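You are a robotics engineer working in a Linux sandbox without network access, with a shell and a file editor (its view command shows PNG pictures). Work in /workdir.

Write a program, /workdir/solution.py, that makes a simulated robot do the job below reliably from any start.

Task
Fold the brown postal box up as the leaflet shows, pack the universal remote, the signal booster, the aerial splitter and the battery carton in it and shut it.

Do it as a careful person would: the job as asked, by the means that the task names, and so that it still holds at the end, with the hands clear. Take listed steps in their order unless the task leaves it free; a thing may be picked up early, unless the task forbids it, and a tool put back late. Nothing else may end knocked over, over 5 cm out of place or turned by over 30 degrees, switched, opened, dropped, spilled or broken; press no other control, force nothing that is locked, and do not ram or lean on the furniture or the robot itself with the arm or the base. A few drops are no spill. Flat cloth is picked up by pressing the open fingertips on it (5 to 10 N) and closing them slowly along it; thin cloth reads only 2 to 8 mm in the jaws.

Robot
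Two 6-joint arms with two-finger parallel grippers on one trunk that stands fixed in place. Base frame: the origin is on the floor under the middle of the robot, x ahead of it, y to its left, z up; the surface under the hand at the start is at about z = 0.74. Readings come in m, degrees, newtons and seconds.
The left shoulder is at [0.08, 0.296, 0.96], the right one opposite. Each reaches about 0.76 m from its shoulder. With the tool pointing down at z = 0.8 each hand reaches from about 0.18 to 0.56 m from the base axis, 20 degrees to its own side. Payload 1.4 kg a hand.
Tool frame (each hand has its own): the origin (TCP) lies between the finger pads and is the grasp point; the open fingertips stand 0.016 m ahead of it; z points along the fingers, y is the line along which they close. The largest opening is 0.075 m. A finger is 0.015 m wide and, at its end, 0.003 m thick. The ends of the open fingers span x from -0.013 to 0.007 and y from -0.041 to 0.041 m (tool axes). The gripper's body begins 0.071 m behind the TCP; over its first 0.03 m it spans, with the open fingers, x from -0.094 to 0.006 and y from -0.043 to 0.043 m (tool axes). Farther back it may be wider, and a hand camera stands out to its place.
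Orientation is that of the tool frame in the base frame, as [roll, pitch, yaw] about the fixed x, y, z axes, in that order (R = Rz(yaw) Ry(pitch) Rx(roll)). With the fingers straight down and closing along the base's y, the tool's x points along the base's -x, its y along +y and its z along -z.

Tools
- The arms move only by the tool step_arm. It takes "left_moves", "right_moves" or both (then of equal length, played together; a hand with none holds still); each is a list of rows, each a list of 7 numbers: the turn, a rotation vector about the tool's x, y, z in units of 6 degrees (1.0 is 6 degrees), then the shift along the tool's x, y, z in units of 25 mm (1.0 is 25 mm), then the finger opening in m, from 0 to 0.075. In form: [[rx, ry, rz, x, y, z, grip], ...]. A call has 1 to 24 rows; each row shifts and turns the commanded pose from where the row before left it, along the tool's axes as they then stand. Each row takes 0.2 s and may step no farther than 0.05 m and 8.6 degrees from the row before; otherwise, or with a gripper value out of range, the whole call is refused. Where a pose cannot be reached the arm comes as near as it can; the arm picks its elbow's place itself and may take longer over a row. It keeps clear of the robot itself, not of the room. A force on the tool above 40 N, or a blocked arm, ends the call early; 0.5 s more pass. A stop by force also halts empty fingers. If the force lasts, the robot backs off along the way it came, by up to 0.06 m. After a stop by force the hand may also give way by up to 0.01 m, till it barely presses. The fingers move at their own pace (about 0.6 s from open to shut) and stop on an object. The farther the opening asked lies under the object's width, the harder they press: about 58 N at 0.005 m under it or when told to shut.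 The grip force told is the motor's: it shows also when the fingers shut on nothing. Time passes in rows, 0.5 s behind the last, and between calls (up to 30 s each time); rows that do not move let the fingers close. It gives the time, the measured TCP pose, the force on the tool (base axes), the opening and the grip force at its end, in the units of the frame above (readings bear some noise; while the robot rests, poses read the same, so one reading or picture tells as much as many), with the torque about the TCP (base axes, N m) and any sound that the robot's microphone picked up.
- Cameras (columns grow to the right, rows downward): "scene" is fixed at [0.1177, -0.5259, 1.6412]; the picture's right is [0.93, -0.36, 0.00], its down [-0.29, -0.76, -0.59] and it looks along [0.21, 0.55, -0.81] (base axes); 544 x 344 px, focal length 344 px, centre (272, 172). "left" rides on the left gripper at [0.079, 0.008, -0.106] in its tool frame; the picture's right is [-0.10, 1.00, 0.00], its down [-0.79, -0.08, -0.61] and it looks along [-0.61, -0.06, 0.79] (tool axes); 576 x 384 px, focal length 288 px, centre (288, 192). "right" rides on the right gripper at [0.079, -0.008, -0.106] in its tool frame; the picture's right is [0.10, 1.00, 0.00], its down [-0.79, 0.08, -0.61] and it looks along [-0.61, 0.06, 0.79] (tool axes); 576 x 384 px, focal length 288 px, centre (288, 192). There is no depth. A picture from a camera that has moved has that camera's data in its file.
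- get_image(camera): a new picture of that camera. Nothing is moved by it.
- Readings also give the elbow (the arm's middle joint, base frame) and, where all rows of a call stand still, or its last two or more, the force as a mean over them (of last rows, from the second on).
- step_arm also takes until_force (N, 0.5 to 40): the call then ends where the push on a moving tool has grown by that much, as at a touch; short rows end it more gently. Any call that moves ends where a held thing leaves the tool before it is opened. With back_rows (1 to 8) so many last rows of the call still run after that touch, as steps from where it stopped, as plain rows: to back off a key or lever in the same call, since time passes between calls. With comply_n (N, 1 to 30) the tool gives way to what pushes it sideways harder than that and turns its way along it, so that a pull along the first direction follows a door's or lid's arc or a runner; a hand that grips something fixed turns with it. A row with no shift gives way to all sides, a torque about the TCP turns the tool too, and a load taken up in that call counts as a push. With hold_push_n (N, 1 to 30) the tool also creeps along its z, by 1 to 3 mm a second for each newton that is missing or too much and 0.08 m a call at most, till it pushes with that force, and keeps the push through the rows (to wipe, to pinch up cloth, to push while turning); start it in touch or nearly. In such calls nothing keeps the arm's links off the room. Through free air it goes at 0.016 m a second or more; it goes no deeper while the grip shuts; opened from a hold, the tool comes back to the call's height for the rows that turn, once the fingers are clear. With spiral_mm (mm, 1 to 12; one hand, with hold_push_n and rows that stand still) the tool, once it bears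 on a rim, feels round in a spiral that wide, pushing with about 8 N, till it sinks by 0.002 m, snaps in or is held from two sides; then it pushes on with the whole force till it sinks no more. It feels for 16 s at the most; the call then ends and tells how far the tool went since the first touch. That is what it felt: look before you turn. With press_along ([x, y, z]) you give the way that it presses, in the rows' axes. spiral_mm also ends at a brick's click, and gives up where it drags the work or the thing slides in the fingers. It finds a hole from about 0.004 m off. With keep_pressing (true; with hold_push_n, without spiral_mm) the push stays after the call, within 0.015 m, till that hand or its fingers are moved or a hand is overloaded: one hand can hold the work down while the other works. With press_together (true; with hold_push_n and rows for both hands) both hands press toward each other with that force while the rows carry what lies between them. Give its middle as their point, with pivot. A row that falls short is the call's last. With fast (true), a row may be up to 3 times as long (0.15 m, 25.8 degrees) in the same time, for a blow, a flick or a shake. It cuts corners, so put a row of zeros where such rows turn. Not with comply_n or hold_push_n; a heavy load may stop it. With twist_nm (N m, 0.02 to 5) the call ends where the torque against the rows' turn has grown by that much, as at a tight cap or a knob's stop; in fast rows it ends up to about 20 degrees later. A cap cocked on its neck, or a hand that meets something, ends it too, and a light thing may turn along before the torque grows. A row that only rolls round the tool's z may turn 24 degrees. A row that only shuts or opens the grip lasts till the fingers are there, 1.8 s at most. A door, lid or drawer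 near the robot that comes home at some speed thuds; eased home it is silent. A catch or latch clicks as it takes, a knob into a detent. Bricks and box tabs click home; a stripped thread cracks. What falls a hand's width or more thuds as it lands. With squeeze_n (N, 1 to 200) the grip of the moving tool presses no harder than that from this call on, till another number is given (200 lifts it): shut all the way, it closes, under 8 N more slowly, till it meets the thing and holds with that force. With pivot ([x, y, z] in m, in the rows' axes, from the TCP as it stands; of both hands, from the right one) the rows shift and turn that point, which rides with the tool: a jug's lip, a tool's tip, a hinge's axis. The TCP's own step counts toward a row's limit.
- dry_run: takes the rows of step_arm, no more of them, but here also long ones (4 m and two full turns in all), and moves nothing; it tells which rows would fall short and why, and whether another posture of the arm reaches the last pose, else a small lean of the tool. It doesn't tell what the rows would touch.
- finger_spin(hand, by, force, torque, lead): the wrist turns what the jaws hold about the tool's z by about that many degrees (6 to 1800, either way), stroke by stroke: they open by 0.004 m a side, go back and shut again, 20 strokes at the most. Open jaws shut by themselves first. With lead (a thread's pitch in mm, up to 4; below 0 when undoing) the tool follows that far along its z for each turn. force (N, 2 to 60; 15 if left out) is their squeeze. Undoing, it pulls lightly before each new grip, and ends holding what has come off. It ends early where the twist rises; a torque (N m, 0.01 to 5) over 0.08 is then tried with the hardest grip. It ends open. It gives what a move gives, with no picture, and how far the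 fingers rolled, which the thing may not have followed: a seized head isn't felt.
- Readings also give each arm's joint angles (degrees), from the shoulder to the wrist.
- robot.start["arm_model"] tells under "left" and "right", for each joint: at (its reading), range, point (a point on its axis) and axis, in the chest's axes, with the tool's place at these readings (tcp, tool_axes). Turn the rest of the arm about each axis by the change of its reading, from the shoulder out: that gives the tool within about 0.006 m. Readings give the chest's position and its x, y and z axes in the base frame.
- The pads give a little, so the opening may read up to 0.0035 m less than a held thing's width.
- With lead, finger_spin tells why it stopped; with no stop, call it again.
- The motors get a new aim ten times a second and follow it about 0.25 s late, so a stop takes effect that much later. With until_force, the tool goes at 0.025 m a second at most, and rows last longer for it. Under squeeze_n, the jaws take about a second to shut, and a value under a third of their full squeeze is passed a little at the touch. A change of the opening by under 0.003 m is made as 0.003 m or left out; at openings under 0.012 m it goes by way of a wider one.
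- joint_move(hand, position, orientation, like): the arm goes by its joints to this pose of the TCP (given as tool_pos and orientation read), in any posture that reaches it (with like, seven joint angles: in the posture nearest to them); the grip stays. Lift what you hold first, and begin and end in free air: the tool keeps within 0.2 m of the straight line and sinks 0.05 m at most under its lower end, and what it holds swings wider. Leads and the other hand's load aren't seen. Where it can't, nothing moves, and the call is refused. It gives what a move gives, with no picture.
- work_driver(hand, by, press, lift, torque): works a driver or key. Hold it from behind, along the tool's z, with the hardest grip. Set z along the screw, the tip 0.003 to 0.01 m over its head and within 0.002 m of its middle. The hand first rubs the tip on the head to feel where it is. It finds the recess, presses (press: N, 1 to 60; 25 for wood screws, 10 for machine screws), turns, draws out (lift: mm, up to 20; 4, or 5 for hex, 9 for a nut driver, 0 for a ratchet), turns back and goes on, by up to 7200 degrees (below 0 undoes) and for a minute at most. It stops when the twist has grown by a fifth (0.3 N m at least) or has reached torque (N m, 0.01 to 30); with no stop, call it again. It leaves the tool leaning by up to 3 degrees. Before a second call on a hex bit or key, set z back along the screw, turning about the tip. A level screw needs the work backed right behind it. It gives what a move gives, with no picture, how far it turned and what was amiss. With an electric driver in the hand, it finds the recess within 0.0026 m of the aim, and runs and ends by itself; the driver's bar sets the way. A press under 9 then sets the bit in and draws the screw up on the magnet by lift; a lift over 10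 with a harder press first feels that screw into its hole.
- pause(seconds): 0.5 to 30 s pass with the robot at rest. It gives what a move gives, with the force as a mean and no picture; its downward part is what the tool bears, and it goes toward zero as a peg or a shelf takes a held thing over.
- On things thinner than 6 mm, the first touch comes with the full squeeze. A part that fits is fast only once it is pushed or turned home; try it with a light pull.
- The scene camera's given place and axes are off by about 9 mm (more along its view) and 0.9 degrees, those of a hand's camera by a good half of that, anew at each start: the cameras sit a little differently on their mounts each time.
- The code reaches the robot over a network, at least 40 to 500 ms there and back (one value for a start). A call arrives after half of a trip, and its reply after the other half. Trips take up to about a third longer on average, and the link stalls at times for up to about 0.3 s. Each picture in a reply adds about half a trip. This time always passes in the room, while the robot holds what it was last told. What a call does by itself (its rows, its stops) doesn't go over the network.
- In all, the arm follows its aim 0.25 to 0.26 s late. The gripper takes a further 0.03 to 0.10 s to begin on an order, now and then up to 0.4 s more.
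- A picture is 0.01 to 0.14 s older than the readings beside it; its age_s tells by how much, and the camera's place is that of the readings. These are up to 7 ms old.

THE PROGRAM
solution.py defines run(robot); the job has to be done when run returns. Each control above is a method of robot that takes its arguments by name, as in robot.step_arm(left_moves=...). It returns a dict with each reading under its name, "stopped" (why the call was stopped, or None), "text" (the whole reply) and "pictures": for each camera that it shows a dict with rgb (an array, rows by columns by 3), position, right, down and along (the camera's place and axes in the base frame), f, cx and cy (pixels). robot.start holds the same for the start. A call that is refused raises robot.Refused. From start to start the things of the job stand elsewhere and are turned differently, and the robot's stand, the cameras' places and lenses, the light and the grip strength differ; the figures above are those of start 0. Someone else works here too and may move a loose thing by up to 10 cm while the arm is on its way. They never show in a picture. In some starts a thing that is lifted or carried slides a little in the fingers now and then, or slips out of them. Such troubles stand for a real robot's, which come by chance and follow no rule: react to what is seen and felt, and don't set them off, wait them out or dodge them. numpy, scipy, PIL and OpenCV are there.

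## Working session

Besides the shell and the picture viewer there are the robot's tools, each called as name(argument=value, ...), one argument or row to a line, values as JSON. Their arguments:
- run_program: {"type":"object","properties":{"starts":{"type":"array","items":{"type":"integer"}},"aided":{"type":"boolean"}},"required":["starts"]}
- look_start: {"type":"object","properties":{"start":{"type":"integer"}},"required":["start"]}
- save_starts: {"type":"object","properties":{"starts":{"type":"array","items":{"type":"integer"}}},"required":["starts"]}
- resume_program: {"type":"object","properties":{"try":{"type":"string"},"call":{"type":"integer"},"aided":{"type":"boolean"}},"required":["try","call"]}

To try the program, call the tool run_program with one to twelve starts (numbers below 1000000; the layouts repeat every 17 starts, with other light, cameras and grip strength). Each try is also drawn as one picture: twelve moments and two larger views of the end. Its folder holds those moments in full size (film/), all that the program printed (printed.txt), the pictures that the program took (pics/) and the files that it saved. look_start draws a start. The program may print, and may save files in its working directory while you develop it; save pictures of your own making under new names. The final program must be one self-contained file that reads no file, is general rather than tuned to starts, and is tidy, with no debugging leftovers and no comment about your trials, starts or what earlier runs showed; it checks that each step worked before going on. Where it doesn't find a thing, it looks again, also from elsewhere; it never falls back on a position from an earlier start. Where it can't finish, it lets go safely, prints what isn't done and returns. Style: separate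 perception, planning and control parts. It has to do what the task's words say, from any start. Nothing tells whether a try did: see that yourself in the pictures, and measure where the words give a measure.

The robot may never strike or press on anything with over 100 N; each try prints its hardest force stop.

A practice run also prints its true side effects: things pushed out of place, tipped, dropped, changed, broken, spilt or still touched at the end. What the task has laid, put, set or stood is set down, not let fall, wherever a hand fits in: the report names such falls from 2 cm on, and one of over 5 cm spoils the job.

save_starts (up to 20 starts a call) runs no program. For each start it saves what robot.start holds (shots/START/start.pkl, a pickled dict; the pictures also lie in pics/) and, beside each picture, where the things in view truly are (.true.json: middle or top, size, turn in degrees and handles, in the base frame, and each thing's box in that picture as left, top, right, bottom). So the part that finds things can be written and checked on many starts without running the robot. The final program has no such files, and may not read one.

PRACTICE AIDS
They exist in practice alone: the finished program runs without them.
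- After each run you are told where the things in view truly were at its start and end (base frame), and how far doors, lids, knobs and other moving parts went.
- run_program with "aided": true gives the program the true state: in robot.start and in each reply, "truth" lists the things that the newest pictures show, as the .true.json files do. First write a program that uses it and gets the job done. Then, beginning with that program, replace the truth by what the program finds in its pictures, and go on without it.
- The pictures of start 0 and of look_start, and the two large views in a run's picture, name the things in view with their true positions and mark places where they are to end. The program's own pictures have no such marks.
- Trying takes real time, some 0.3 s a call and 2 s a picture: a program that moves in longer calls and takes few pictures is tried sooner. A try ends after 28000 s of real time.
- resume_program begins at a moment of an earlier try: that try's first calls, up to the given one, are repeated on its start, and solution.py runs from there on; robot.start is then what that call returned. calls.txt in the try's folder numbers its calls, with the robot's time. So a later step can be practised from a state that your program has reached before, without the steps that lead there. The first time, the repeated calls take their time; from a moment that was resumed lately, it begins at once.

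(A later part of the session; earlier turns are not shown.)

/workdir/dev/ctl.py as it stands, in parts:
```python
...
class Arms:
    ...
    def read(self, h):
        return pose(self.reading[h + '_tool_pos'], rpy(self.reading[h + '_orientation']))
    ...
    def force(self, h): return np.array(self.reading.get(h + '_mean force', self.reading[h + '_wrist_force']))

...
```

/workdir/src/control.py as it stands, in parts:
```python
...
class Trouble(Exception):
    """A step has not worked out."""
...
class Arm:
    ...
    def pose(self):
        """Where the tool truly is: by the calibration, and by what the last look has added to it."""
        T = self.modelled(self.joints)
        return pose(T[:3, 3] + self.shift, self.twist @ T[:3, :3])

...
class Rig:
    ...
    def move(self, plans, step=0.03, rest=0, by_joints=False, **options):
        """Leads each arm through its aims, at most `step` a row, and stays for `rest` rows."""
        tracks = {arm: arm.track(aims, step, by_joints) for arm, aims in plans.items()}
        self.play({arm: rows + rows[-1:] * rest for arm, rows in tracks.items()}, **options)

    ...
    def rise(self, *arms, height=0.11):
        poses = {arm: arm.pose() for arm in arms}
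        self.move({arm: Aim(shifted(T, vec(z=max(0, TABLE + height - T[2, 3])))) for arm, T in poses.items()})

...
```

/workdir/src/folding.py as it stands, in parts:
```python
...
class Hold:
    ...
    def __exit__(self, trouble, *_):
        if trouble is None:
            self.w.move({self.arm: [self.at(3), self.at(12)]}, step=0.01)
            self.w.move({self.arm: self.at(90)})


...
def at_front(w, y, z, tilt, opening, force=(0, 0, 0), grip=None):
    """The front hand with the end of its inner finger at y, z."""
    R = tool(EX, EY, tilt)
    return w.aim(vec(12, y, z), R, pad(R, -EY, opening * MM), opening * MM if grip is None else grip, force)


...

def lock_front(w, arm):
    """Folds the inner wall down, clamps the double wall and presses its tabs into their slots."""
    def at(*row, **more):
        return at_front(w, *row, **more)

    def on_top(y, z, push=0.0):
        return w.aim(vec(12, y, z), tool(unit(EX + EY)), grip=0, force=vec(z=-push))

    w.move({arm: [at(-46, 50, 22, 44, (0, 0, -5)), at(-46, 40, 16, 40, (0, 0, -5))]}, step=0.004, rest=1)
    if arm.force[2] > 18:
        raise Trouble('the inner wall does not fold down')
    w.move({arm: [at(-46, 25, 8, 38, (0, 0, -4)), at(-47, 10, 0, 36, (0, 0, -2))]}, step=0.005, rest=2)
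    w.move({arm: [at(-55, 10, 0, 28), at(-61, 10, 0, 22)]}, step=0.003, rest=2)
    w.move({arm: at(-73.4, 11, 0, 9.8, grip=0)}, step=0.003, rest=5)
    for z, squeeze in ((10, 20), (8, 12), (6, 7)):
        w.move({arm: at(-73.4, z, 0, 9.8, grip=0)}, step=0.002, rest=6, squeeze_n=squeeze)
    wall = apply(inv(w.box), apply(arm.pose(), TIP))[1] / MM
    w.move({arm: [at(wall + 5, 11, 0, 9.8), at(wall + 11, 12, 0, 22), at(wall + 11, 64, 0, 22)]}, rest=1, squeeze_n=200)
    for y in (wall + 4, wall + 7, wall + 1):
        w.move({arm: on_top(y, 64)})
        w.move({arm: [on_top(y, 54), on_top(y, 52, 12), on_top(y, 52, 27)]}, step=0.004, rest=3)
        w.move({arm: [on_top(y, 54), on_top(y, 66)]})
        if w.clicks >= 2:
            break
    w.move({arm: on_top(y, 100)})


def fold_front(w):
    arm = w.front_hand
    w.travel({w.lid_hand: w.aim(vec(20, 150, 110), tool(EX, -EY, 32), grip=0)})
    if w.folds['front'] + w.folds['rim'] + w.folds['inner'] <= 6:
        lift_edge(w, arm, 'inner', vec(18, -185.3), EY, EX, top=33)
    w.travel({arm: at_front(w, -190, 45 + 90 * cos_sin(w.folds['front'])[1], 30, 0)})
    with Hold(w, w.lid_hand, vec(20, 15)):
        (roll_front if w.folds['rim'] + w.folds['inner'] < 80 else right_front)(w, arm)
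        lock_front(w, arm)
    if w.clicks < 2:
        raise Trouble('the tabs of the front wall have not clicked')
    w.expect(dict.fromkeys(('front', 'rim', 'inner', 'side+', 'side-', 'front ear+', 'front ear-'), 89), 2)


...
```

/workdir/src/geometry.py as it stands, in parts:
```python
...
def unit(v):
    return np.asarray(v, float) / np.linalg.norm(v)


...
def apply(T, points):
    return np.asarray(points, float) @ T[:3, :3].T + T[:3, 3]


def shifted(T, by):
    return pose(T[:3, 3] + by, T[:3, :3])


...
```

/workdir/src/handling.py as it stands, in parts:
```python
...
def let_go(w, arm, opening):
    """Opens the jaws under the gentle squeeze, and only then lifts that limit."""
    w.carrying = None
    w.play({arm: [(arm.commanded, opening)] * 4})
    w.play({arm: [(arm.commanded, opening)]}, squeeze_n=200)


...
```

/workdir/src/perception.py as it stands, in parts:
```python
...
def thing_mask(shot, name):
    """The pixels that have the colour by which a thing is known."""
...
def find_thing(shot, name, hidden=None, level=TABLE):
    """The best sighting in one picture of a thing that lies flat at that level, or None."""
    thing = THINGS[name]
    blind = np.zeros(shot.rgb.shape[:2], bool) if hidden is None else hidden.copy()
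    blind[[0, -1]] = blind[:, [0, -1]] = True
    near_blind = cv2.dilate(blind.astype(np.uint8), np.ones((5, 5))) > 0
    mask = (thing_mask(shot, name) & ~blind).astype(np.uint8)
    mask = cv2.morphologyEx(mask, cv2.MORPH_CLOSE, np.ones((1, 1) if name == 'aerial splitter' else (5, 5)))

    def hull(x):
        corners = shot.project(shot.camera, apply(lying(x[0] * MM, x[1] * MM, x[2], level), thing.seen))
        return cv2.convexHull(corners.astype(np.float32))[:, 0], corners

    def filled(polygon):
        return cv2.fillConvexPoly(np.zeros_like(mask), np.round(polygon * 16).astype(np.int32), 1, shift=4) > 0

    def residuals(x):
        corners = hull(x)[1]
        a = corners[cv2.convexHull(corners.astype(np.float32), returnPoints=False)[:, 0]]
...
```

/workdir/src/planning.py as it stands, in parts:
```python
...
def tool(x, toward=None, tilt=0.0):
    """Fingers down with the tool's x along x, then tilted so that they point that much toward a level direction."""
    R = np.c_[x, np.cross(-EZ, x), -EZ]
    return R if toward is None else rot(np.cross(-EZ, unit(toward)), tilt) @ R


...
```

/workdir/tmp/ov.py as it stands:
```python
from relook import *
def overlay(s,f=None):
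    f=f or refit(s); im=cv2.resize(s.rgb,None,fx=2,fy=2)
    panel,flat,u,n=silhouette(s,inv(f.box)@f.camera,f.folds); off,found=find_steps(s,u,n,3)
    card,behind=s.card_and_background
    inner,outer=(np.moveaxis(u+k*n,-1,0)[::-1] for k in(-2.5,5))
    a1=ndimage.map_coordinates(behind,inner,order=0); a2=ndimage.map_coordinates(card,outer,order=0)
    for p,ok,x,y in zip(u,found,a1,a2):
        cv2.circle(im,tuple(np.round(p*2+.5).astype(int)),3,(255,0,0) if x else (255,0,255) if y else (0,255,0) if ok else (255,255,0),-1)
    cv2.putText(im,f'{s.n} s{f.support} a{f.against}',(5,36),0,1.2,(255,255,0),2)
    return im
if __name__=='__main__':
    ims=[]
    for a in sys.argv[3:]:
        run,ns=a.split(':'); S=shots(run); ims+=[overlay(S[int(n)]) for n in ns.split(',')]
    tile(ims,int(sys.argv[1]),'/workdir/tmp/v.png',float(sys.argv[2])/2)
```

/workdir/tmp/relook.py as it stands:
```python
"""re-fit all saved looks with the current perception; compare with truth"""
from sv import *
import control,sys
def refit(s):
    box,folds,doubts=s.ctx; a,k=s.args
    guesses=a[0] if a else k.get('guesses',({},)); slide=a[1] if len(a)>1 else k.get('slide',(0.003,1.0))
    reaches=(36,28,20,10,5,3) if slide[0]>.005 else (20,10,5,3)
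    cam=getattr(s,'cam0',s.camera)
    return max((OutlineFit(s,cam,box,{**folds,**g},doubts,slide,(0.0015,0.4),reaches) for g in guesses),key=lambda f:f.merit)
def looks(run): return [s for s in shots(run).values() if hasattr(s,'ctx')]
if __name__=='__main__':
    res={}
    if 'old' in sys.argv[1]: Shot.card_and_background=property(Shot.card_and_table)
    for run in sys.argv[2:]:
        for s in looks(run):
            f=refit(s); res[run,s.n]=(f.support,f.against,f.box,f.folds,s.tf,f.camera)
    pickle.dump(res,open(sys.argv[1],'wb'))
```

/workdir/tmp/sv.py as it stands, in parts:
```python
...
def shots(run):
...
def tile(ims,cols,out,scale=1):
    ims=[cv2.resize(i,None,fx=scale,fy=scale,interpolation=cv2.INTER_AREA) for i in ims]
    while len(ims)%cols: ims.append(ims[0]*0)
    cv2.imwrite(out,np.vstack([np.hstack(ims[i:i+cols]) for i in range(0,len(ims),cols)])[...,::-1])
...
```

resume_program(
  try="048_start9",
  call=199,
  aided=true,
)

```text
start 9: the program ran to its end; ended at 341 s after 8 calls; force stops 0; side effects: wj box is still touched; wj box roll is still touched; picture: runs/053_start9/film.png
truly, at the start (base frame, m): brown postal box middle [0.499, 0.039, 0.741], turned 167.0 degrees; universal remote middle [0.713, 0.33, 0.749], turned 151.0 degrees; brown postal box inside top [0.499, 0.038, 0.743], turned 167.0 degrees; signal booster middle [0.583, -0.364, 0.751], turned 38.0 degrees; aerial splitter middle [0.352, -0.393, 0.748], turned 171.0 degrees; battery carton middle [0.468, 0.328, 0.748], turned -60.0 degrees; brown postal box right lid wing middle [0.337, -0.138, 0.741], turned to 0.0 degrees (shut 90.0, open 0.0); brown postal box right side middle [0.376, 0.069, 0.741], turned to 0.0 degrees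 (shut 90.0, open 0.0); brown postal box right back ear middle [0.352, -0.034, 0.741], turned to 0.0 degrees (shut 90.0, open 0.0); brown postal box right front ear middle [0.401, 0.173, 0.741], turned to -0.0 degrees (shut 90.0, open 0.0); brown postal box lid middle [0.451, -0.162, 0.741], turned to 0.0 degrees (shut 90.0, open 0.0); brown postal box back wall middle [0.474, -0.064, 0.741], turned to -0.0 degrees (shut 90.0, open 0.0); brown postal box lid flap middle [0.428, -0.256, 0.741], turned to 0.0 degrees (shut 90.0, open 0.0); brown postal box front wall middle [0.524, 0.143, 0.741], turned to -0.0 degrees (shut 90.0, open 0.0); brown postal box wall top middle [0.53, 0.17, 0.741], turned to -0.0 degrees (shut 90.0, open 0.0); brown postal box inner wall middle [0.536, 0.197, 0.741], turned to -0.0 degrees (shut 90.0, open 0.0)
truly, at the end (base frame, m): brown postal box middle [0.387, 0.032, 0.741], turned 180.0 degrees; universal remote middle [0.713, 0.33, 0.749], turned 151.0 degrees; brown postal box inside top [0.387, 0.03, 0.743], turned 180.0 degrees; aerial splitter middle [0.352, -0.393, 0.748], turned 171.0 degrees; battery carton middle [0.468, 0.328, 0.748], turned -60.0 degrees; brown postal box wall top middle [0.388, 0.111, 0.792], turned to 69.7 degrees (shut 90.0, open 0.0); brown postal box inner wall middle [0.388, 0.107, 0.769], turned to 108.2 degrees (shut 90.0, open 0.0); brown postal box front wall middle [0.388, 0.114, 0.766], turned to 89.7 degrees (shut 90.0, open 0.0); brown postal box right back ear middle [0.313, -0.047, 0.766], turned to 87.8 degrees (shut 90.0, open 0.0); brown postal box right front ear middle [0.316, 0.111, 0.766], turned to 89.6 degrees (shut 90.0, open 0.0); brown postal box back wall middle [0.387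, -0.074, 0.741], turned to 0.0 degrees (shut 90.0, open 0.0); brown postal box right side middle [0.286, 0.033, 0.766], turned to 89.6 degrees (shut 90.0, open 0.0); brown postal box left back ear middle [0.462, -0.047, 0.767], turned to 88.3 degrees (shut 90.0, open 0.0); brown postal box left side middle [0.49, 0.031, 0.766], turned to 88.3 degrees (shut 90.0, open 0.0); brown postal box lid middle [0.386, -0.175, 0.741], turned to -0.0 degrees (shut 90.0, open 0.0); brown postal box right lid wing middle [0.27, -0.178, 0.742], turned to 0.1 degrees (shut 90.0, open 0.0)
truly, parts that move: brown postal box right lid wing turns from 90 (shut) to 0 (open) degrees: 0 at the start, 0 to 0.1 on the way, 0.1 at the end; brown postal box right side turns from 90 (shut) to 0 (open) degrees: 0 at the start, 0 to 89.7 on the way, 89.6 at the end; brown postal box right back ear turns from 90 (shut) to 0 (open) degrees: 0 at the start, 0 to 87.8 on the way, 87.8 at the end; brown postal box right front ear turns from 90 (shut) to 0 (open) degrees: -0 at the start, -0 to 89.6 on the way, 89.6 at the end; brown postal box lid turns from 90 (shut) to 0 (open) degrees: 0 at the start, 0 to 0 on the way, -0 at the end; brown postal box back wall turns from 90 (shut) to 0 (open) degrees: -0 at the start, -0 to -0 on the way, 0 at the end; brown postal box lid flap turns from 90 (shut) to 0 (open) degrees: 0 at the start, 0 to 0.3 on the way, 0.3 at the end; brown postal box front wall turns from 90 (shut) to 0 (open) degrees: -0 at the start, -0 to 90 on the way, 89.7 at the end
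done
```

```bash
cd /workdir; cat runs/053_start9/log.txt | cut -c1-200; python3 -c "
import cv2,numpy as np
a=cv2.imread('runs/053_start9/start_l.png'); b=cv2.imread('runs/053_start9/start_r.png')
cv2.imwrite('tmp/v.png',np.hstack([cv2.resize(a[90:300,150:430],None,fx=2,fy=2,interpolation=cv2.INTER_CUBIC),cv2.resize(b,None,fx=420/384,fy=420/384)]))"
```

```text
start {'front': 89.8, 'rim': 69.9, 'inner': 108.3} ([0.374, 0.1133, 0.8046], [175.3, -2.9, -132.6], False) [0.388, 0.111, 0.792]
  [174] t338  3  l p[373.5 114.2  62.6] F[ 1.  0. 30.] o0.0   
down0 {'front': 89.8, 'rim': 69.9, 'inner': 108.2} ([0.3735, 0.1142, 0.8026], [175.1, -2.9, -132.5], False) [0.388, 0.111, 0.792]
  [176] t339  3  l p[372.9 113.2  62.3] F[-1.  1. 34.] o0.0   
down1 {'front': 89.8, 'rim': 69.9, 'inner': 108.1} ([0.3729, 0.1132, 0.8023], [175.1, -3.1, -132.6], False) [0.388, 0.111, 0.792]
  [178] t341  7  l p[380.2 117.9  70.6] F[-1. -1.  0.] o0.0   
up {'front': 89.7, 'rim': 69.7, 'inner': 108.2} ([0.3802, 0.1179, 0.8106], [174.7, 0.6, -132.9], False) [0.388, 0.111, 0.792]
```

View /workdir/tmp/v.png

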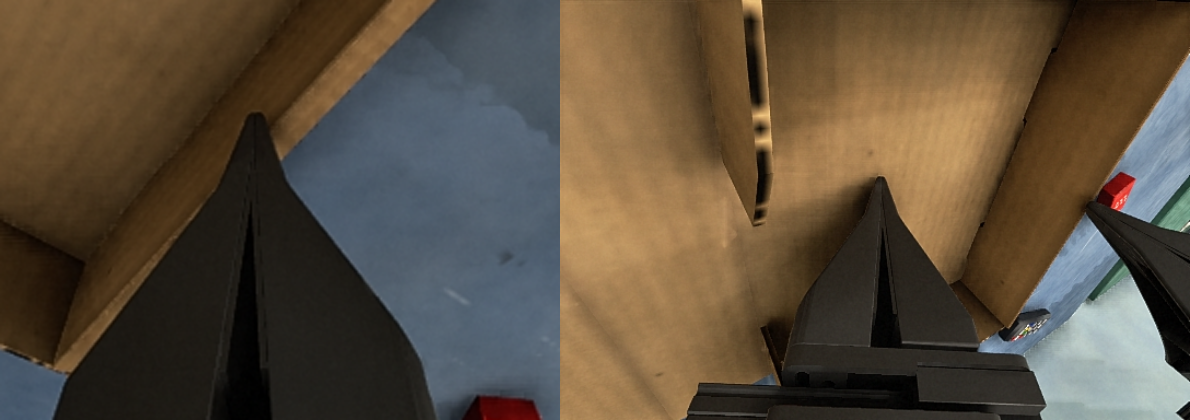

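```bash
cd /workdir
python3 - <<'EOF'
p='src/folding.py'; s=open(p).read()
old=s[s.index("def lock_front(w, arm):"):s.index("def fold_front(w):")]
new='''def tuck_front(w, arm):
    """Folds the inner wall down between the fingers."""
    at = partial(at_front, w)
    w.move({arm: [at(-46, 50, 22, 44, (0, 0, -5)), at(-46, 40, 16, 40, (0, 0, -5))]}, step=0.004, rest=1)
    if arm.force[2] > 18:
        raise Trouble('the inner wall does not fold down')
    w.move({arm: [at(-46, 25, 8, 38, (0, 0, -4)), at(-47, 10, 0, 36, (0, 0, -2))]}, step=0.005, rest=2)
    w.move({arm: [at(-55, 10, 0, 28), at(-61, 10, 0, 22)]}, step=0.003, rest=2)


def lock_front(w, arm):
    """Clamps the double wall, strokes the tabs into the mouths of their slots and presses them home from above."""
    def around(y, z, opening, push=0.0, grip=None):
        return at_front(w, y + opening / 2, z, 0, opening, (0, 0, -push), grip)

    def on_top(y, z, push=0.0):
        return w.aim(vec(12, y, z), tool(unit(EX + EY)), grip=0, force=vec(z=-push))

    wall = -78.3
    for aside in (4, 6, 2):
        w.move({arm: around(wall, 11, 9.8, grip=0)}, step=0.003, rest=5)
        wall = apply(inv(w.box), apply(arm.pose(), TIP))[1] / MM
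        let_go(w, arm, 0.017)
        w.move({arm: around(wall, 18, 17)}, rest=1)
        w.move({arm: around(wall, 18, 9.8, grip=0)}, rest=7, squeeze_n=14)
        w.move({arm: around(wall, 9, 9.8, 20, grip=0)}, step=0.003, rest=3)
        w.move({arm: around(wall, 11, 9.8, grip=0)}, rest=1)
        let_go(w, arm, 0.022)
        w.move({arm: [around(wall, 64, 22), on_top(wall + aside, 64)]}, rest=1)
        w.move({arm: [on_top(wall + aside, z, push) for z, push in ((54, 0), (52, 12), (52, 27))]}, step=0.004, rest=3)
        w.move({arm: [on_top(wall + aside, z) for z in (54, 68)]})
        if w.clicks >= 2:
            break
        w.move({arm: [around(wall + 8, 68, 40), around(wall + 8, 12, 40)]}, step=0.012, rest=1)
        w.move({arm: around(wall + 6, 11, 22)}, step=0.003, rest=2)
    w.rise(arm)


'''
s=s.replace(old,new)
s=s.replace("        lock_front(w, arm)\n    if w.clicks","        tuck_front(w, arm)\n        lock_front(w, arm)\n    if w.clicks")
s=s.replace("""            self.w.move({self.arm: [self.at(3), self.at(12)]}, step=0.01)
            self.w.move({self.arm: self.at(90)})
""","""            self.w.move({self.arm: [self.at(3), self.at(12)]}, step=0.01)
            self.w.move({self.arm: [self.at(70), Aim(shifted(self.at(100).T, -0.04 * self.at(0).T[:3, 2] * [1, 1, 0]))]})
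""")
open(p,'w').write(s)
EOF
W=170 tmp/lg 048_start4 46 92 "SIGHT|TROUBLE|=="; cat tmp/sv.py; python3 tmp/sv.py 3 0.7 048_start4:49,65,71,54,70
```

```text
== [46] t63 0 looking the table over: box(477,50,-99) 
 [49] SIGHT l universal remote none
 [65] SIGHT l universal remote q33.7 ov0.76 sh1.00 moved [-9.3 -15.9] err [-9.6 -17.9]
 [68] SIGHT l universal remote q94.0 ov0.95 sh1.00 moved [8.9 23.5] err [-0.6 5.6]
 [71] SIGHT l universal remote q12.6 ov0.60 sh1.00 moved [5 -4.1] err [-4.5 -22]
 [74] SIGHT l universal remote q91.4 ov0.95 sh1.00 moved [3.5 27] err [-1 5]
 [77] SIGHT l universal remote none
import sys; sys.path.insert(0,'/workdir/src')
from job import *
import pickle
np.set_printoptions(precision=1,suppress=True,linewidth=200)
def shots(run):
    S={s.n:s for s in pickle.load(open(f'/workdir/runs/{run}/shots.pkl','rb'))}
    for s in S.values():
        if s.rgb.ndim==1: s.rgb=cv2.imdecode(s.rgb,1)[...,::-1].copy()
    try: W=state(run,max(pickle.load(open(f'/workdir/runs/{run}/states.pkl','rb'))))
    except Exception: W=None
    for s in S.values():
        if not hasattr(s,'hidden') and s.name in SIDE: s.hidden=filled_in(W.arms[s.name].hidden)
    return S
def state(run,k):
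    return pickle.loads(pickle.load(open(f'/workdir/runs/{run}/states.pkl','rb'))[k][1])
def tile(ims,cols,out,scale=1):
    ims=[cv2.resize(i,None,fx=scale,fy=scale,interpolation=cv2.INTER_AREA) for i in ims]
    while len(ims)%cols: ims.append(ims[0]*0)
    cv2.imwrite(out,np.vstack([np.hstack(ims[i:i+cols]) for i in range(0,len(ims),cols)])[...,::-1])
if __name__=='__main__':
    ims=[]
    for a in sys.argv[3:]:
        run,ns=a.split(':'); S=shots(run)
        for n in ns.split(','):
            im=S[int(n)].rgb.copy(); cv2.putText(im,f'{run[4:]} {n}',(5,18),0,.6,(255,255,0),2); ims.append(im)
    tile(ims,int(sys.argv[1]),'/workdir/tmp/v.png',float(sys.argv[2]))Traceback (most recent call last):
  File "/workdir/tmp/sv.py", line 25, in <module>
    im=S[int(n)].rgb.copy(); cv2.putText(im,f'{run[4:]} {n}',(5,18),0,.6,(255,255,0),2); ims.append(im)
       ~^^^^^^^^
KeyError: 70
```

View /workdir/tmp/v.png

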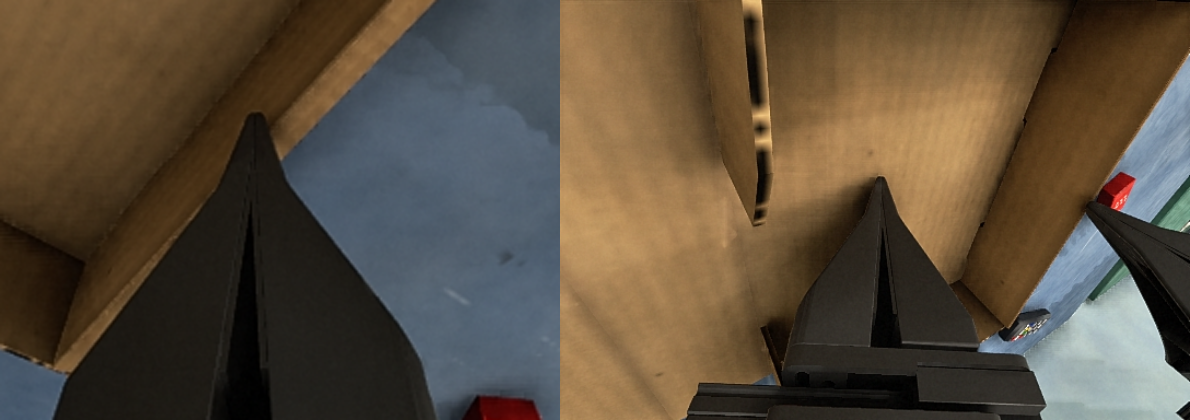

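```bash
cd /workdir; cat > tmp/mk.py <<'EOF'
# mk.py thing cols scale run:n,n  -> picture + mask outline
from sv import *
name=[n for n in THINGS if sys.argv[1] in n][0]; ims=[]
for a in sys.argv[4:]:
    run,ns=a.split(':'); S=shots(run)
    for n in ns.split(','):
        s=S[int(n)]; im=s.rgb.copy(); m=(thing_mask(s,name)&~s.hidden).astype(np.uint8)
        cv2.drawContours(im,cv2.findContours(m,cv2.RETR_LIST,cv2.CHAIN_APPROX_NONE)[0],-1,(0,255,0),1)
        cv2.drawContours(im,cv2.findContours(s.hidden.astype(np.uint8),cv2.RETR_LIST,cv2.CHAIN_APPROX_NONE)[0],-1,(255,0,255),1)
        cv2.putText(im,f'{run[4:]} {n}',(5,18),0,.6,(255,255,0),2); ims.append(im)
tile(ims,int(sys.argv[2]),'/workdir/tmp/v.png',float(sys.argv[3]))
EOF
python3 tmp/mk.py remote 2 1 048_start4:49,65,71,74
```

```text
(no output)
```

View /workdir/tmp/v.png

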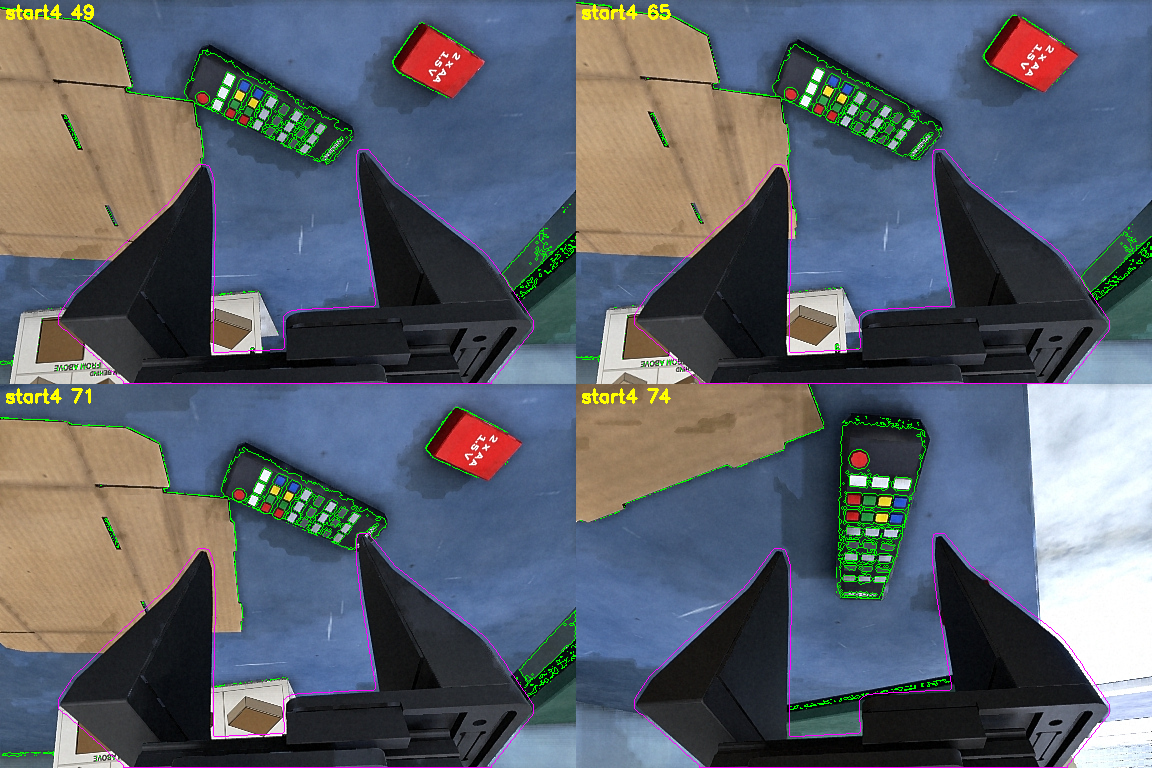

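```bash
cd /workdir; python3 - <<'EOF'
p='src/perception.py'; s=open(p).read()
s=s.replace("""    mask = cv2.morphologyEx(mask, cv2.MORPH_CLOSE, np.ones((1, 1) if name == 'aerial splitter' else (5, 5)))
""","""    mask = cv2.morphologyEx(mask, cv2.MORPH_CLOSE, np.ones((1, 1) if name == 'aerial splitter' else (5, 5)))
    if name == 'universal remote':      # the card's cut edges are as dark, but thin
        mask = cv2.morphologyEx(ndimage.binary_fill_holes(mask).astype(np.uint8), cv2.MORPH_OPEN, np.ones((7, 7)))
""")
open(p,'w').write(s)
EOF
for r in 1 2 3 5; do W=170 tmp/lg 048_start$r 46 900 "SIGHT|TROUBLE|== .* (packing the aerial)" | cut -c1-220 | sed 's/universal //; s/signal //; s/aerial //; s/ carton//'; done | grep -vE "ov0.9[0-9] sh1.00 moved \[-?[0-2]\.[0-9] -?[0-2]\.[0-9]\]"
```

```text
 [294] SIGHT l remote q94.9 ov0.95 sh1.00 moved [3.4 -1.1] err [4 1.8]
 [305] SIGHT l remote q21.8 ov0.97 sh0.72 moved [-9.4 -0.8] err [-2.6 -0.2]
 [311] SIGHT l battery q44.8 ov0.89 sh1.00 moved [-0.6 2] err [-2.1 4.1]
 [341] SIGHT r booster q56.6 ov0.89 sh1.00 moved [7.9 -1.3] err [1.3 3]
TROUBLE packing the booster: the signal booster is not seen to lie in the box []
 [363] SIGHT r booster q35.3 ov0.82 sh1.00 moved [7.4 1.8] err [0.9 6.2]
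 [366] SIGHT r splitter q28.1 ov0.93 sh1.00 moved [0.3 0] err [1.3 -1.5]
 [380] SIGHT r splitter q25.9 ov0.90 sh1.00 moved [-2 1] err [1.3 1.8]
== [380] t616 12 packing the splitter: box(402,28,-89) flap=67 fear+=90 inner=88 rim=91 wing-=97 front=89 side+=89 wing+=98 bear-=91 bear+=86 side-=90 fear-=90 mot
 [290] SIGHT l remote q40.4 ov0.82 sh1.00 moved [-2.2 4.2] err [5.9 1.8]
 [293] SIGHT l remote q7.8 ov0.95 sh0.53 moved [-11 4.1] err [-5.1 5.9]
 [304] SIGHT l remote q1.8 ov0.97 sh0.39 moved [-1.6 -0.3] err [-0.6 0.8]
 [321] SIGHT l battery q60.8 ov0.96 sh1.00 moved [2 -1.4] err [2.4 0]
 [340] SIGHT r booster q52.7 ov0.89 sh1.00 moved [6.9 -2.4] err [1.9 3.5]
TROUBLE packing the booster: the signal booster is not seen to lie in the box []
 [362] SIGHT r booster q34.2 ov0.82 sh1.00 moved [5.6 1.2] err [0.7 7.1]
 [365] SIGHT r splitter q3.0 ov0.67 sh1.00 moved [-5.8 1.5] err [-4.3 -0.9]
 [372] SIGHT r splitter q3.9 ov0.70 sh1.00 moved [99.7 -6.4] err [-2.5 -3.9]
 [379] SIGHT r splitter q5.0 ov0.73 sh1.00 moved [94.7 -4.5] err [-2.7 -3.6]
 [387] SIGHT r splitter q7.2 ov0.79 sh1.00 moved [96.5 -3.5] err [-1.2 -4.2]
 [394] SIGHT r splitter q8.1 ov0.81 sh1.00 moved [96.1 -2.6] err [-1.9 -3.8]
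TROUBLE packing the splitter: cannot take hold of the aerial splitter []
 [420] SIGHT r splitter q8.7 ov0.82 sh1.00 moved [109.7 -1.8] err [-1.2 -2.7]
 [427] SIGHT r splitter q15.3 ov0.87 sh1.00 moved [28.3 -1.2] err [-1.8 -3]
== [441] t750 12 packing the splitter: box(409,10,-90) flap=63 wing+=93 fear+=90 bear+=85 wing-=98 inner=88 side+=89 rim=91 front=89 bear-=90 side-=89 fear-=90 mot
TROUBLE raising the far side: the box is not where, or not as, it was last seen [('settle', 16), ('bring_box', 70), ('slide_box', 57), ('look', 50)]
TROUBLE folding and locking the front wall: the tabs of the front wall have not clicked []
 [346] SIGHT l remote q81.6 ov0.96 sh1.00 moved [-1.4 2] err [-2.5 1.3]
 [349] SIGHT l remote q42.2 ov0.90 sh0.93 moved [56.7 -59.1] err [0.8 0.8]
 [352] SIGHT l remote q50.9 ov0.95 sh0.96 moved [55.9 -58.7] err [0.1 1.2]
 [355] SIGHT l remote q28.8 ov0.98 sh0.71 moved [-7.6 2.2] err [-7.5 3.4]
 [366] SIGHT l remote q16.3 ov0.96 sh0.67 moved [3.5 0.2] err [-1.4 1.5]
 [402] SIGHT r booster q51.0 ov0.88 sh1.00 moved [5.8 0.1] err [12.8 0.1]
TROUBLE packing the booster: the signal booster is not seen to lie in the box []
 [424] SIGHT r booster q35.2 ov0.83 sh1.00 moved [3.8 6.5] err [10.8 6.5]
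== [441] t809 12 packing the splitter: box(414,28,-93) flap=67 wing-=97 fear+=90 bear-=91 wing+=95 side+=89 inner=89 bear+=88 front=89 rim=90 side-=89 fear-=90 mot
TROUBLE shutting the lid: the box is not where, or not as, it was last seen [('shut_lid', 413), ('look', 50)]
TROUBLE shutting the lid: the box is not where, or not as, it was last seen [('look_over', 124), ('look', 50)]
TROUBLE shutting the lid: the box is not where, or not as, it was last seen [('look_over', 124), ('look', 50)]
TROUBLE shutting the lid: the box is not where, or not as, it was last seen [('look_over', 124), ('look', 50)]
TROUBLE folding the lid's far wing: stopped in row 10 (right hand): the force on the tool passed its limit at 40 N (the readings are from after the stop); the commanded p
 [328] SIGHT l remote q66.1 ov0.97 sh0.94 moved [-7 3.2] err [-6.2 1.3]
 [331] SIGHT l remote q47.9 ov0.98 sh0.81 moved [-2.5 0.8] err [-8.7 2.1]
 [342] SIGHT l remote q21.9 ov0.97 sh0.71 moved [5.8 -1.3] err [-0.1 -0.4]
 [345] SIGHT l battery q26.0 ov0.87 sh1.00 moved [-6 1.1] err [-4.7 4.1]
 [348] SIGHT l battery q26.0 ov0.87 sh1.00 moved [-0.1 2.1] err [-4.7 6.2]
 [395] SIGHT r booster q59.2 ov0.90 sh1.00 moved [3.8 -0] err [0.1 0.6]
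 [398] SIGHT r splitter q22.5 ov0.89 sh1.00 moved [-2.1 -0.9] err [-1.8 -0.9]
 [401] SIGHT r splitter q24.0 ov0.84 sh1.00 moved [0.4 -4.9] err [-1.3 -5.8]
 [412] SIGHT r splitter q32.2 ov0.93 sh1.00 moved [-7.1 2.5] err [3.9 -0.4]
== [412] t688 12 packing the splitter: box(408,25,-92) side+=90 fear+=90 flap=66 bear+=89 wing-=97 front=89 rim=92 inner=87 wing+=94 side-=90 bear-=88 fear-=90 mot
```

```bash
cd /workdir; grep -h "== .* 12 packing" runs/04[48]_start*/log.txt | sed -E 's/.*(mote\[)/\1/' ; grep -h "== .* 13 " runs/04[48]_start*/log.txt | sed -E 's/.*(mote\[)/\1/' ; W=200 tmp/lg 048_start3 484 490;  W=200 tmp/lg 048_start3 50 56; W=200 tmp/lg 048_start10 98 101; python3 tmp/ov.py 3 0.7 048_start3:55,486,502 048_start10:100
```

```text
mote[  3. -32.  12.]/0 rton[17. 27. 11.]/0 ster[-43.  32.  14.]/-1 tter[65. 30. 11.]/1
mote[  7.4 -31.4  12. ]/0 rton[18.4 26.1 11. ]/0 ster[-49.4  32.6  14. ]/0 tter[63.5 27.7 11. ]/1
mote[  0.5 -31.   12. ]/0 rton[17.5 29.7 11. ]/0 ster[-47.4  33.8  14. ]/1 tter[59.5 31.  11. ]/1
mote[ -4.9 -31.2  12. ]/-0 rton[22.  27.8 11. ]/-0 ster[-37.   28.7  14. ]/1 tter[63.1 27.2 11. ]/-0
mote[ -6. -30.  12.]/0 rton[19. 29. 11.]/0 ster[-48.  31.  14.]/1 tter[70. 27. 11.]/3
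mote[  3.5 -31.1  12. ]/0 rton[16.5 26.7 11. ]/-1 ster[-42.4  32.7  14. ]/-1 tter[65.5 29.9 11. ]/0
mote[  7.4 -31.4  12. ]/0 rton[18.4 26.1 11. ]/0 ster[-49.4  31.6  14. ]/1 tter[63.5 27.7 11. ]/1
mote[ -0.1 -31.   12. ]/-1 rton[17.  29.4 11. ]/-1 ster[-46.8  34.7  14. ]/0 tter[60.1 30.9 11. ]/0
mote[15.2 -5.5 12. ]/-0 rton[23.5 42.8 11. ]/-0 ster[-35.4  39.8  14. ]/1 tter[64.6 40.3 11. ]/-0
mote[ -6.5 -30.9  12. ]/-1 rton[18.5 27.7 11. ]/-1 ster[-47.5  31.8  14. ]/0 tter[69.5 25.8 11. ]/2
 [484] t885 shut_lid/sweep_lid 6 r p[397.4 18.6 114] F[-3 -2 2] o0.0 
 [485] t888 carry_out/shut_lid 11 l p[405.5 149.2 185.3] F[-0 1 -2] o50.3 
 [486] LOOK l sup 99 ag 86 shift [0 0 0] dbox [0 0] be [-2.8 -11.2] 1.4 | true rim=90 inner=89 bear-=91 bear+=87 front=89 side+=89 side-=89 back=3 fear+=90 fear-=90 | off {'back': 89}
TROUBLE shutting the lid: the box is not where, or not as, it was last seen [('shut_lid', 413), ('look', 50)]
 [487] t890 free_hands/withdraw 3 l p[405.3 149.1 185.5] F[0 2 -1] o62.3 r p[398.1 18.8 114.2] F[-1 -1 0] o0.0 
 [488] t892 free_hands/withdraw 5 l p[405.1 170.2 227.7] F[-0 0 -3] o62.3 r p[401 -16.7 143.7] F[3 2 -1] o0.0 
 [489] t892 free_hands/rise 1 l p[402.2 170.3 226.5] F[5 -0 1] o62.3 r p[401.9 -15.2 161.1] F[2 1 -2] o0.0 
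 [490] t894 stand_by/rise 1 l p[399.1 170 225.7] F[5 -0 1] o62.3 
 [50] t87 bring_box/slide_box 3 l p[411.7 27.9 35.2] F[-1 -0 2] o0.0 r p[286.2 -155.1 27.1] F[-0 1 2] o0.0 
 [51] t89 bring_box/slide_box 6 l p[412.4 29 22] F[1 0 11] o0.0 r p[287.8 -155.1 16.2] F[3 -1 13] o0.0 
 [52] t94 bring_box/slide_box 20 l p[310.6 83.1 20.7] F[7 -1 13] o0.0 r p[363.2 -131.5 16.8] F[-6 -2 8] o0.0 
 [53] t96 bring_box/slide_box 6 l p[310.9 81 29.9] F[0 0 -2] o0.0 r p[357.7 -133.2 24.5] F[-0 0 -2] o0.0 
 [54] t98 bring_box/slide_box 7 l p[309.9 80.5 164.5] F[1 0 -2] o0.0 r p[357.5 -134 158.6] F[-0 -0 -2] o0.0 
 [55] LOOK r sup 11 ag 134 shift [-0.4 -0.2 -0.1] dbox [0 0] be [33.9 -5.2] 19.7 | true | off {}
TROUBLE raising the far side: the box is not where, or not as, it was last seen [('settle', 16), ('bring_box', 70), ('slide_box', 57), ('look', 50)]
 [56] t100 free_hands/withdraw 3 l p[309.9 80.5 164.6] F[1 -0 -2] o0.0 r p[357.3 -134.2 158.9] F[1 -0 -2] o0.0 
 [98] t164 bring_box/slide_box 6 l p[321.8 129.7 24.3] F[2 -1 -3] o0.0 r p[343.3 -98.3 24.5] F[0 -1 -2] o0.0 
 [99] t166 bring_box/slide_box 7 l p[317.7 128 156.7] F[1 -0 -2] o0.0 r p[346.6 -96.9 156.3] F[1 -0 -1] o0.0 
 [100] LOOK l sup 23 ag 113 shift [-0.3 -0.7 1.2] dbox [0 0] be [-4.7 -12.3] -20.6 | true | off {}
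TROUBLE raising the far side: the box is not where, or not as, it was last seen [('settle', 16), ('bring_box', 70), ('slide_box', 57), ('look', 50)]
 [101] t168 free_hands/withdraw 3 l p[317.7 128 156.8] F[1 -1 -2] o0.0 r p[346.6 -96.9 156.5] F[1 -1 -2] o0.0 Traceback (most recent call last):
  File "/workdir/tmp/ov.py", line 15, in <module>
    run,ns=a.split(':'); S=shots(run); ims+=[overlay(S[int(n)]) for n in ns.split(',')]
                                                     ~^^^^^^^^
KeyError: 502
```

```bash
cd /workdir; W=220 tmp/lg 048_start3 441 484 | grep -v "rise\|reach"; echo; W=200 tmp/lg 048_start1 380 400 "swing_lid|sweep"; python3 -c "
import sys; sys.path.insert(0,'tmp')
from sv import *
print([n for n in shots('048_start3') if n>440])"
```

```text
 [441] SIGHT r aerial splitter q27.7 ov0.91 sh1.00 moved [-1.3 1.7] err [4.8 0]
== [441] t809 12 packing the aerial splitter: box(414,28,-93) flap=67 wing-=97 fear+=90 bear-=91 wing+=95 side+=89 inner=89 bear+=88 front=89 rim=90 side-=89 fear-=90 mote[-4.9 -31.2 12]/-0 rton[22 27.8 11]/-0 ster[-37 2
 [443] t813 bring_box/slide_box 10 l p[405.8 66.3 99.7] F[-1 0 1] o0.0 r p[400 -161.7 91.4] F[4 1 -0] o0.0 
 [444] LOOK r sup 209 ag 0 shift [0.6 -0.6 0.3] dbox [1.6 -0.1] be [-2.6 -0.2] 0.1 | true rim=90 inner=89 front=89 fear+=90 wing+=95 side+=89 flap=67 fear-=90 | off {}
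 [445] t815 bring_box/slide_box 3 l p[399.4 65.9 40.3] F[-0 4 13] o0.0 r p[397.4 -160.1 28.4] F[-0 -0 1] o0.0 
 [446] t817 bring_box/slide_box 5 l p[396 63.5 33.6] F[0 8 30] o0.0 r p[399.2 -160.5 15.6] F[1 -2 13] o0.0 
 [447] t819 bring_box/slide_box 6 l p[381.5 57.1 33.7] F[7 5 27] o0.0 r p[393.1 -159.3 15] F[7 -4 15] o0.0 
 [448] t821 bring_box/slide_box 6 l p[387.9 54.4 40.7] F[3 2 8] o0.0 r p[395.3 -157.6 23.5] F[3 -0 -1] o0.0 
 [449] t823 bring_box/slide_box 7 l p[380 63.3 163.5] F[-0 0 -3] o0.0 r p[394.5 -158.8 156.5] F[2 1 -1] o0.0 
 [450] LOOK r sup 271 ag 0 shift [-0.6 0.2 0] dbox [-16 2.4] be [1 -0.5] 0.4 | true rim=90 fear+=90 inner=89 front=89 side+=89 wing+=95 flap=67 bear+=88 | off {}
 [452] t826 bring_box/slide_box 4 l p[398.4 63.1 101.2] F[-3 1 0] o0.0 r p[396.6 -158.1 95.1] F[-0 -0 2] o0.0 
 [453] LOOK r sup 260 ag 2 shift [-0.2 0.2 1] dbox [-0.4 0.9] be [0.6 0.4] 0.3 | true rim=90 inner=89 front=89 fear+=90 wing+=95 side+=89 flap=67 fear-=90 | off {}
 [454] t828 bring_box/slide_box 3 l p[393.8 64 40.1] F[0 4 14] o0.0 r p[394.4 -159.6 27.3] F[0 -0 2] o0.0 
 [455] t830 bring_box/slide_box 5 l p[392.3 60.8 35.2] F[-1 8 30] o0.0 r p[397.4 -161.7 15.6] F[-1 -2 13] o0.0 
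 [456] t832 bring_box/slide_box 6 l p[375.3 56.6 33.8] F[8 4 26] o0.0 r p[390.4 -158.8 15.4] F[8 -4 14] o0.0 
 [457] t834 bring_box/slide_box 6 l p[382.1 54.3 41] F[2 0 8] o0.0 r p[389.8 -158.3 21.9] F[3 0 -2] o0.0 
 [458] t836 bring_box/slide_box 7 l p[375 63.4 164] F[-0 0 -2] o0.0 r p[388.3 -158.2 153.5] F[0 0 -2] o0.0 
 [459] LOOK r sup 289 ag 0 shift [-0.8 0.2 0.5] dbox [-21.2 2.4] be [1.5 -0.9] 0.5 | true rim=90 fear+=90 inner=89 front=89 side+=89 wing+=95 flap=67 bear+=88 | off {}
 [461] t839 bring_box/slide_box 4 l p[396.2 64.7 100.5] F[-4 1 0] o0.0 r p[396.9 -158 93.7] F[-2 0 1] o0.0 
 [462] LOOK r sup 253 ag 0 shift [-0.4 0.5 1.1] dbox [-0.9 1.6] be [0.6 0.7] 0.2 | true rim=90 inner=89 front=89 fear+=90 wing+=95 side+=89 flap=67 fear-=90 | off {}
 [463] t841 bring_box/slide_box 3 l p[397.6 64.8 35.1] F[-1 -1 1] o0.0 r p[395.6 -162.1 26] F[0 1 3] o0.0 
 [464] t843 bring_box/slide_box 5 l p[401.9 63.5 22.5] F[-3 -2 12] o0.0 r p[397.6 -162.4 15.7] F[-0 -0 12] o0.0 
 [465] t845 bring_box/slide_box 7 l p[368.4 66.2 20.7] F[7 -2 12] o0.0 r p[376.8 -156.7 15.7] F[6 0 12] o0.0 
 [466] t847 bring_box/slide_box 6 l p[372.5 64.2 29.6] F[1 1 -3] o0.0 r p[385.1 -157.9 22.6] F[0 -0 -2] o0.0 
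 [467] t849 bring_box/slide_box 7 l p[372.4 65.8 162.2] F[0 0 -2] o0.0 r p[384.8 -157.4 155.6] F[-1 -1 -1] o0.0 
 [468] LOOK r sup 239 ag 0 shift [-0.2 -0.1 0.2] dbox [-6.1 -4.3] be [0.9 0] 0.4 | true rim=90 inner=89 front=89 fear+=90 side+=89 wing+=95 flap=67 fear-=90 wing-=97 | off {}
 [471] t854 carry_out/shut_lid 5 l p[403.4 126.3 118] F[-3 -1 2] o0.0 
 [472] LOOK l sup 163 ag 1 shift [0 -0.2 2] dbox [-0.5 1.1] be [0.3 1.1] 0.4 | true rim=90 front=89 inner=89 fear+=90 fear-=90 side+=89 side-=89 bear+=88 bear-=91 flap=67 | off {}
 [473] t856 shut_lid/__enter__ 1 l p[407.7 124.9 138] F[-0 0 -2] o0.0 
 [474] t857 shut_lid/__enter__ 3 l p[403 125.5 79.7] F[-1 0 2] o0.0 
 [475] t860 shut_lid/__enter__ 7 l p[403.6 127.4 64.8] F[3 1 13] o0.0 
 [476] t863 shut_lid/swing_lid 14 r p[309 -198.7 85.9] F[-2 -1 0] o40.1 
 [477] LOOK r sup 158 ag 1 shift [0.5 -0.4 0.3] dbox [0.5 -1.2] be [0.9 -0.1] 0.4 | true rim=90 front=89 inner=89 wing+=95 fear+=90 fear-=90 flap=67 side+=89 side-=89 | off {}
 [478] t867 shut_lid/swing_lid 7 r p[307.6 -195.4 36.4] F[1 -1 1] o2.1 
 [479] t870 shut_lid/swing_lid 11 r p[303.5 -103.7 126.2] F[-2 -4 -1] o2.1 
 [480] t872 shut_lid/swing_lid 9 r p[307.8 -171.9 80.6] F[2 2 -0] o40.1 
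 [481] t874 shut_lid/swing_lid 4 r p[310.2 -171.1 140.6] F[-1 1 -3] o40.1 
 [482] t877 shut_lid/sweep_lid 12 r p[399.2 -285 114] F[0 1 2] o0.0 
 [483] t883 shut_lid/sweep_lid 24 r p[397.9 -45.1 156.9] F[0 -1 1] o0.0 
 [484] t885 shut_lid/sweep_lid 6 r p[397.4 18.6 114] F[-3 -2 2] o0.0 

 [388] t630 shut_lid/swing_lid 15 r p[319.4 -200.6 90.3] F[0 -0 2] o39.7 
 [390] t633 shut_lid/swing_lid 7 r p[317.2 -200.2 38.6] F[-4 -1 4] o1.9 
 [391] t636 shut_lid/swing_lid 11 r p[306.6 -116.9 126] F[-2 -3 -0] o1.9 
 [392] t639 shut_lid/swing_lid 11 r p[312.7 -178.7 80.1] F[4 2 -2] o40.0 
 [393] t640 shut_lid/swing_lid 4 r p[315.8 -177 138.6] F[0 0 -2] o40.0 
 [394] t643 shut_lid/sweep_lid 12 r p[416.2 -281.4 123.1] F[-4 0 1] o0.0 
 [395] t649 shut_lid/sweep_lid 24 r p[397.4 -28.5 150.7] F[-3 -2 1] o0.0 
 [396] t650 shut_lid/sweep_lid 4 r p[392.6 12.1 124.1] F[-5 -3 2] o0.0 
[441, 444, 450, 453, 459, 462, 468, 472, 477, 486, 495, 496, 498, 499, 501, 505, 511, 512, 514, 515, 517, 521, 527, 528, 530, 531, 533]
```

```bash
cd /workdir; python3 tmp/ov.py 3 0.7 048_start3:477,486,499,501,505,517; W=200 tmp/lg 048_start3 495 533 "LOOK"
```

```text
 [501] LOOK r sup 142 ag 83 shift [0.4 -0.5 0.2] dbox [0.1 -24.6] be [-10 186.3] 0.5 | true flap=53 wing+=92 lid=4 wing-=97 fear+=90 rim=90 bear+=87 front=89 inner=89 back=3 | off {'flap': 68, 'lid': 
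 [505] LOOK l sup 78 ag 87 shift [0 0 0] dbox [0 0] be [-10 186.3] 0.5 | true side+=89 flap=53 bear+=87 fear+=90 rim=90 inner=89 front=89 wing+=92 back=3 bear-=91 | off {'flap': 68, 'back': 44}
 [517] LOOK r sup 124 ag 64 shift [1.6 -0.1 2.4] dbox [-2.2 2.6] be [-14.2 180.4] 0.4 | true wing+=92 flap=53 lid=4 wing-=97 bear+=87 fear+=90 rim=90 back=3 front=89 inner=89 | off {'flap': 68, 'lid':
 [521] LOOK l sup 78 ag 84 shift [0 0 0] dbox [0 0] be [-14.2 180.4] 0.4 | true side+=89 bear+=87 flap=53 rim=90 fear+=90 inner=89 wing+=92 front=89 back=3 bear-=91 | off {'flap': 68, 'back': 31}
 [533] LOOK r sup 132 ag 110 shift [0 0 0] dbox [0 0] be [-11.7 168.7] -2.6 | true wing+=92 flap=53 lid=4 bear+=87 wing-=97 fear+=90 back=3 rim=90 front=89 inner=89 | off {'flap': 68, 'lid': 68, 'backTraceback (most recent call last):
  File "/workdir/tmp/ov.py", line 15, in <module>
    run,ns=a.split(':'); S=shots(run); ims+=[overlay(S[int(n)]) for n in ns.split(',')]
                                             ~~~~~~~^^^^^^^^^^^
  File "/workdir/tmp/ov.py", line 3, in overlay
    f=f or refit(s); im=cv2.resize(s.rgb,None,fx=2,fy=2)
           ~~~~~^^^
  File "/workdir/tmp/relook.py", line 5, in refit
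    box,folds,doubts=s.ctx; a,k=s.args
                     ^^^^^
AttributeError: 'Shot' object has no attribute 'ctx'
```

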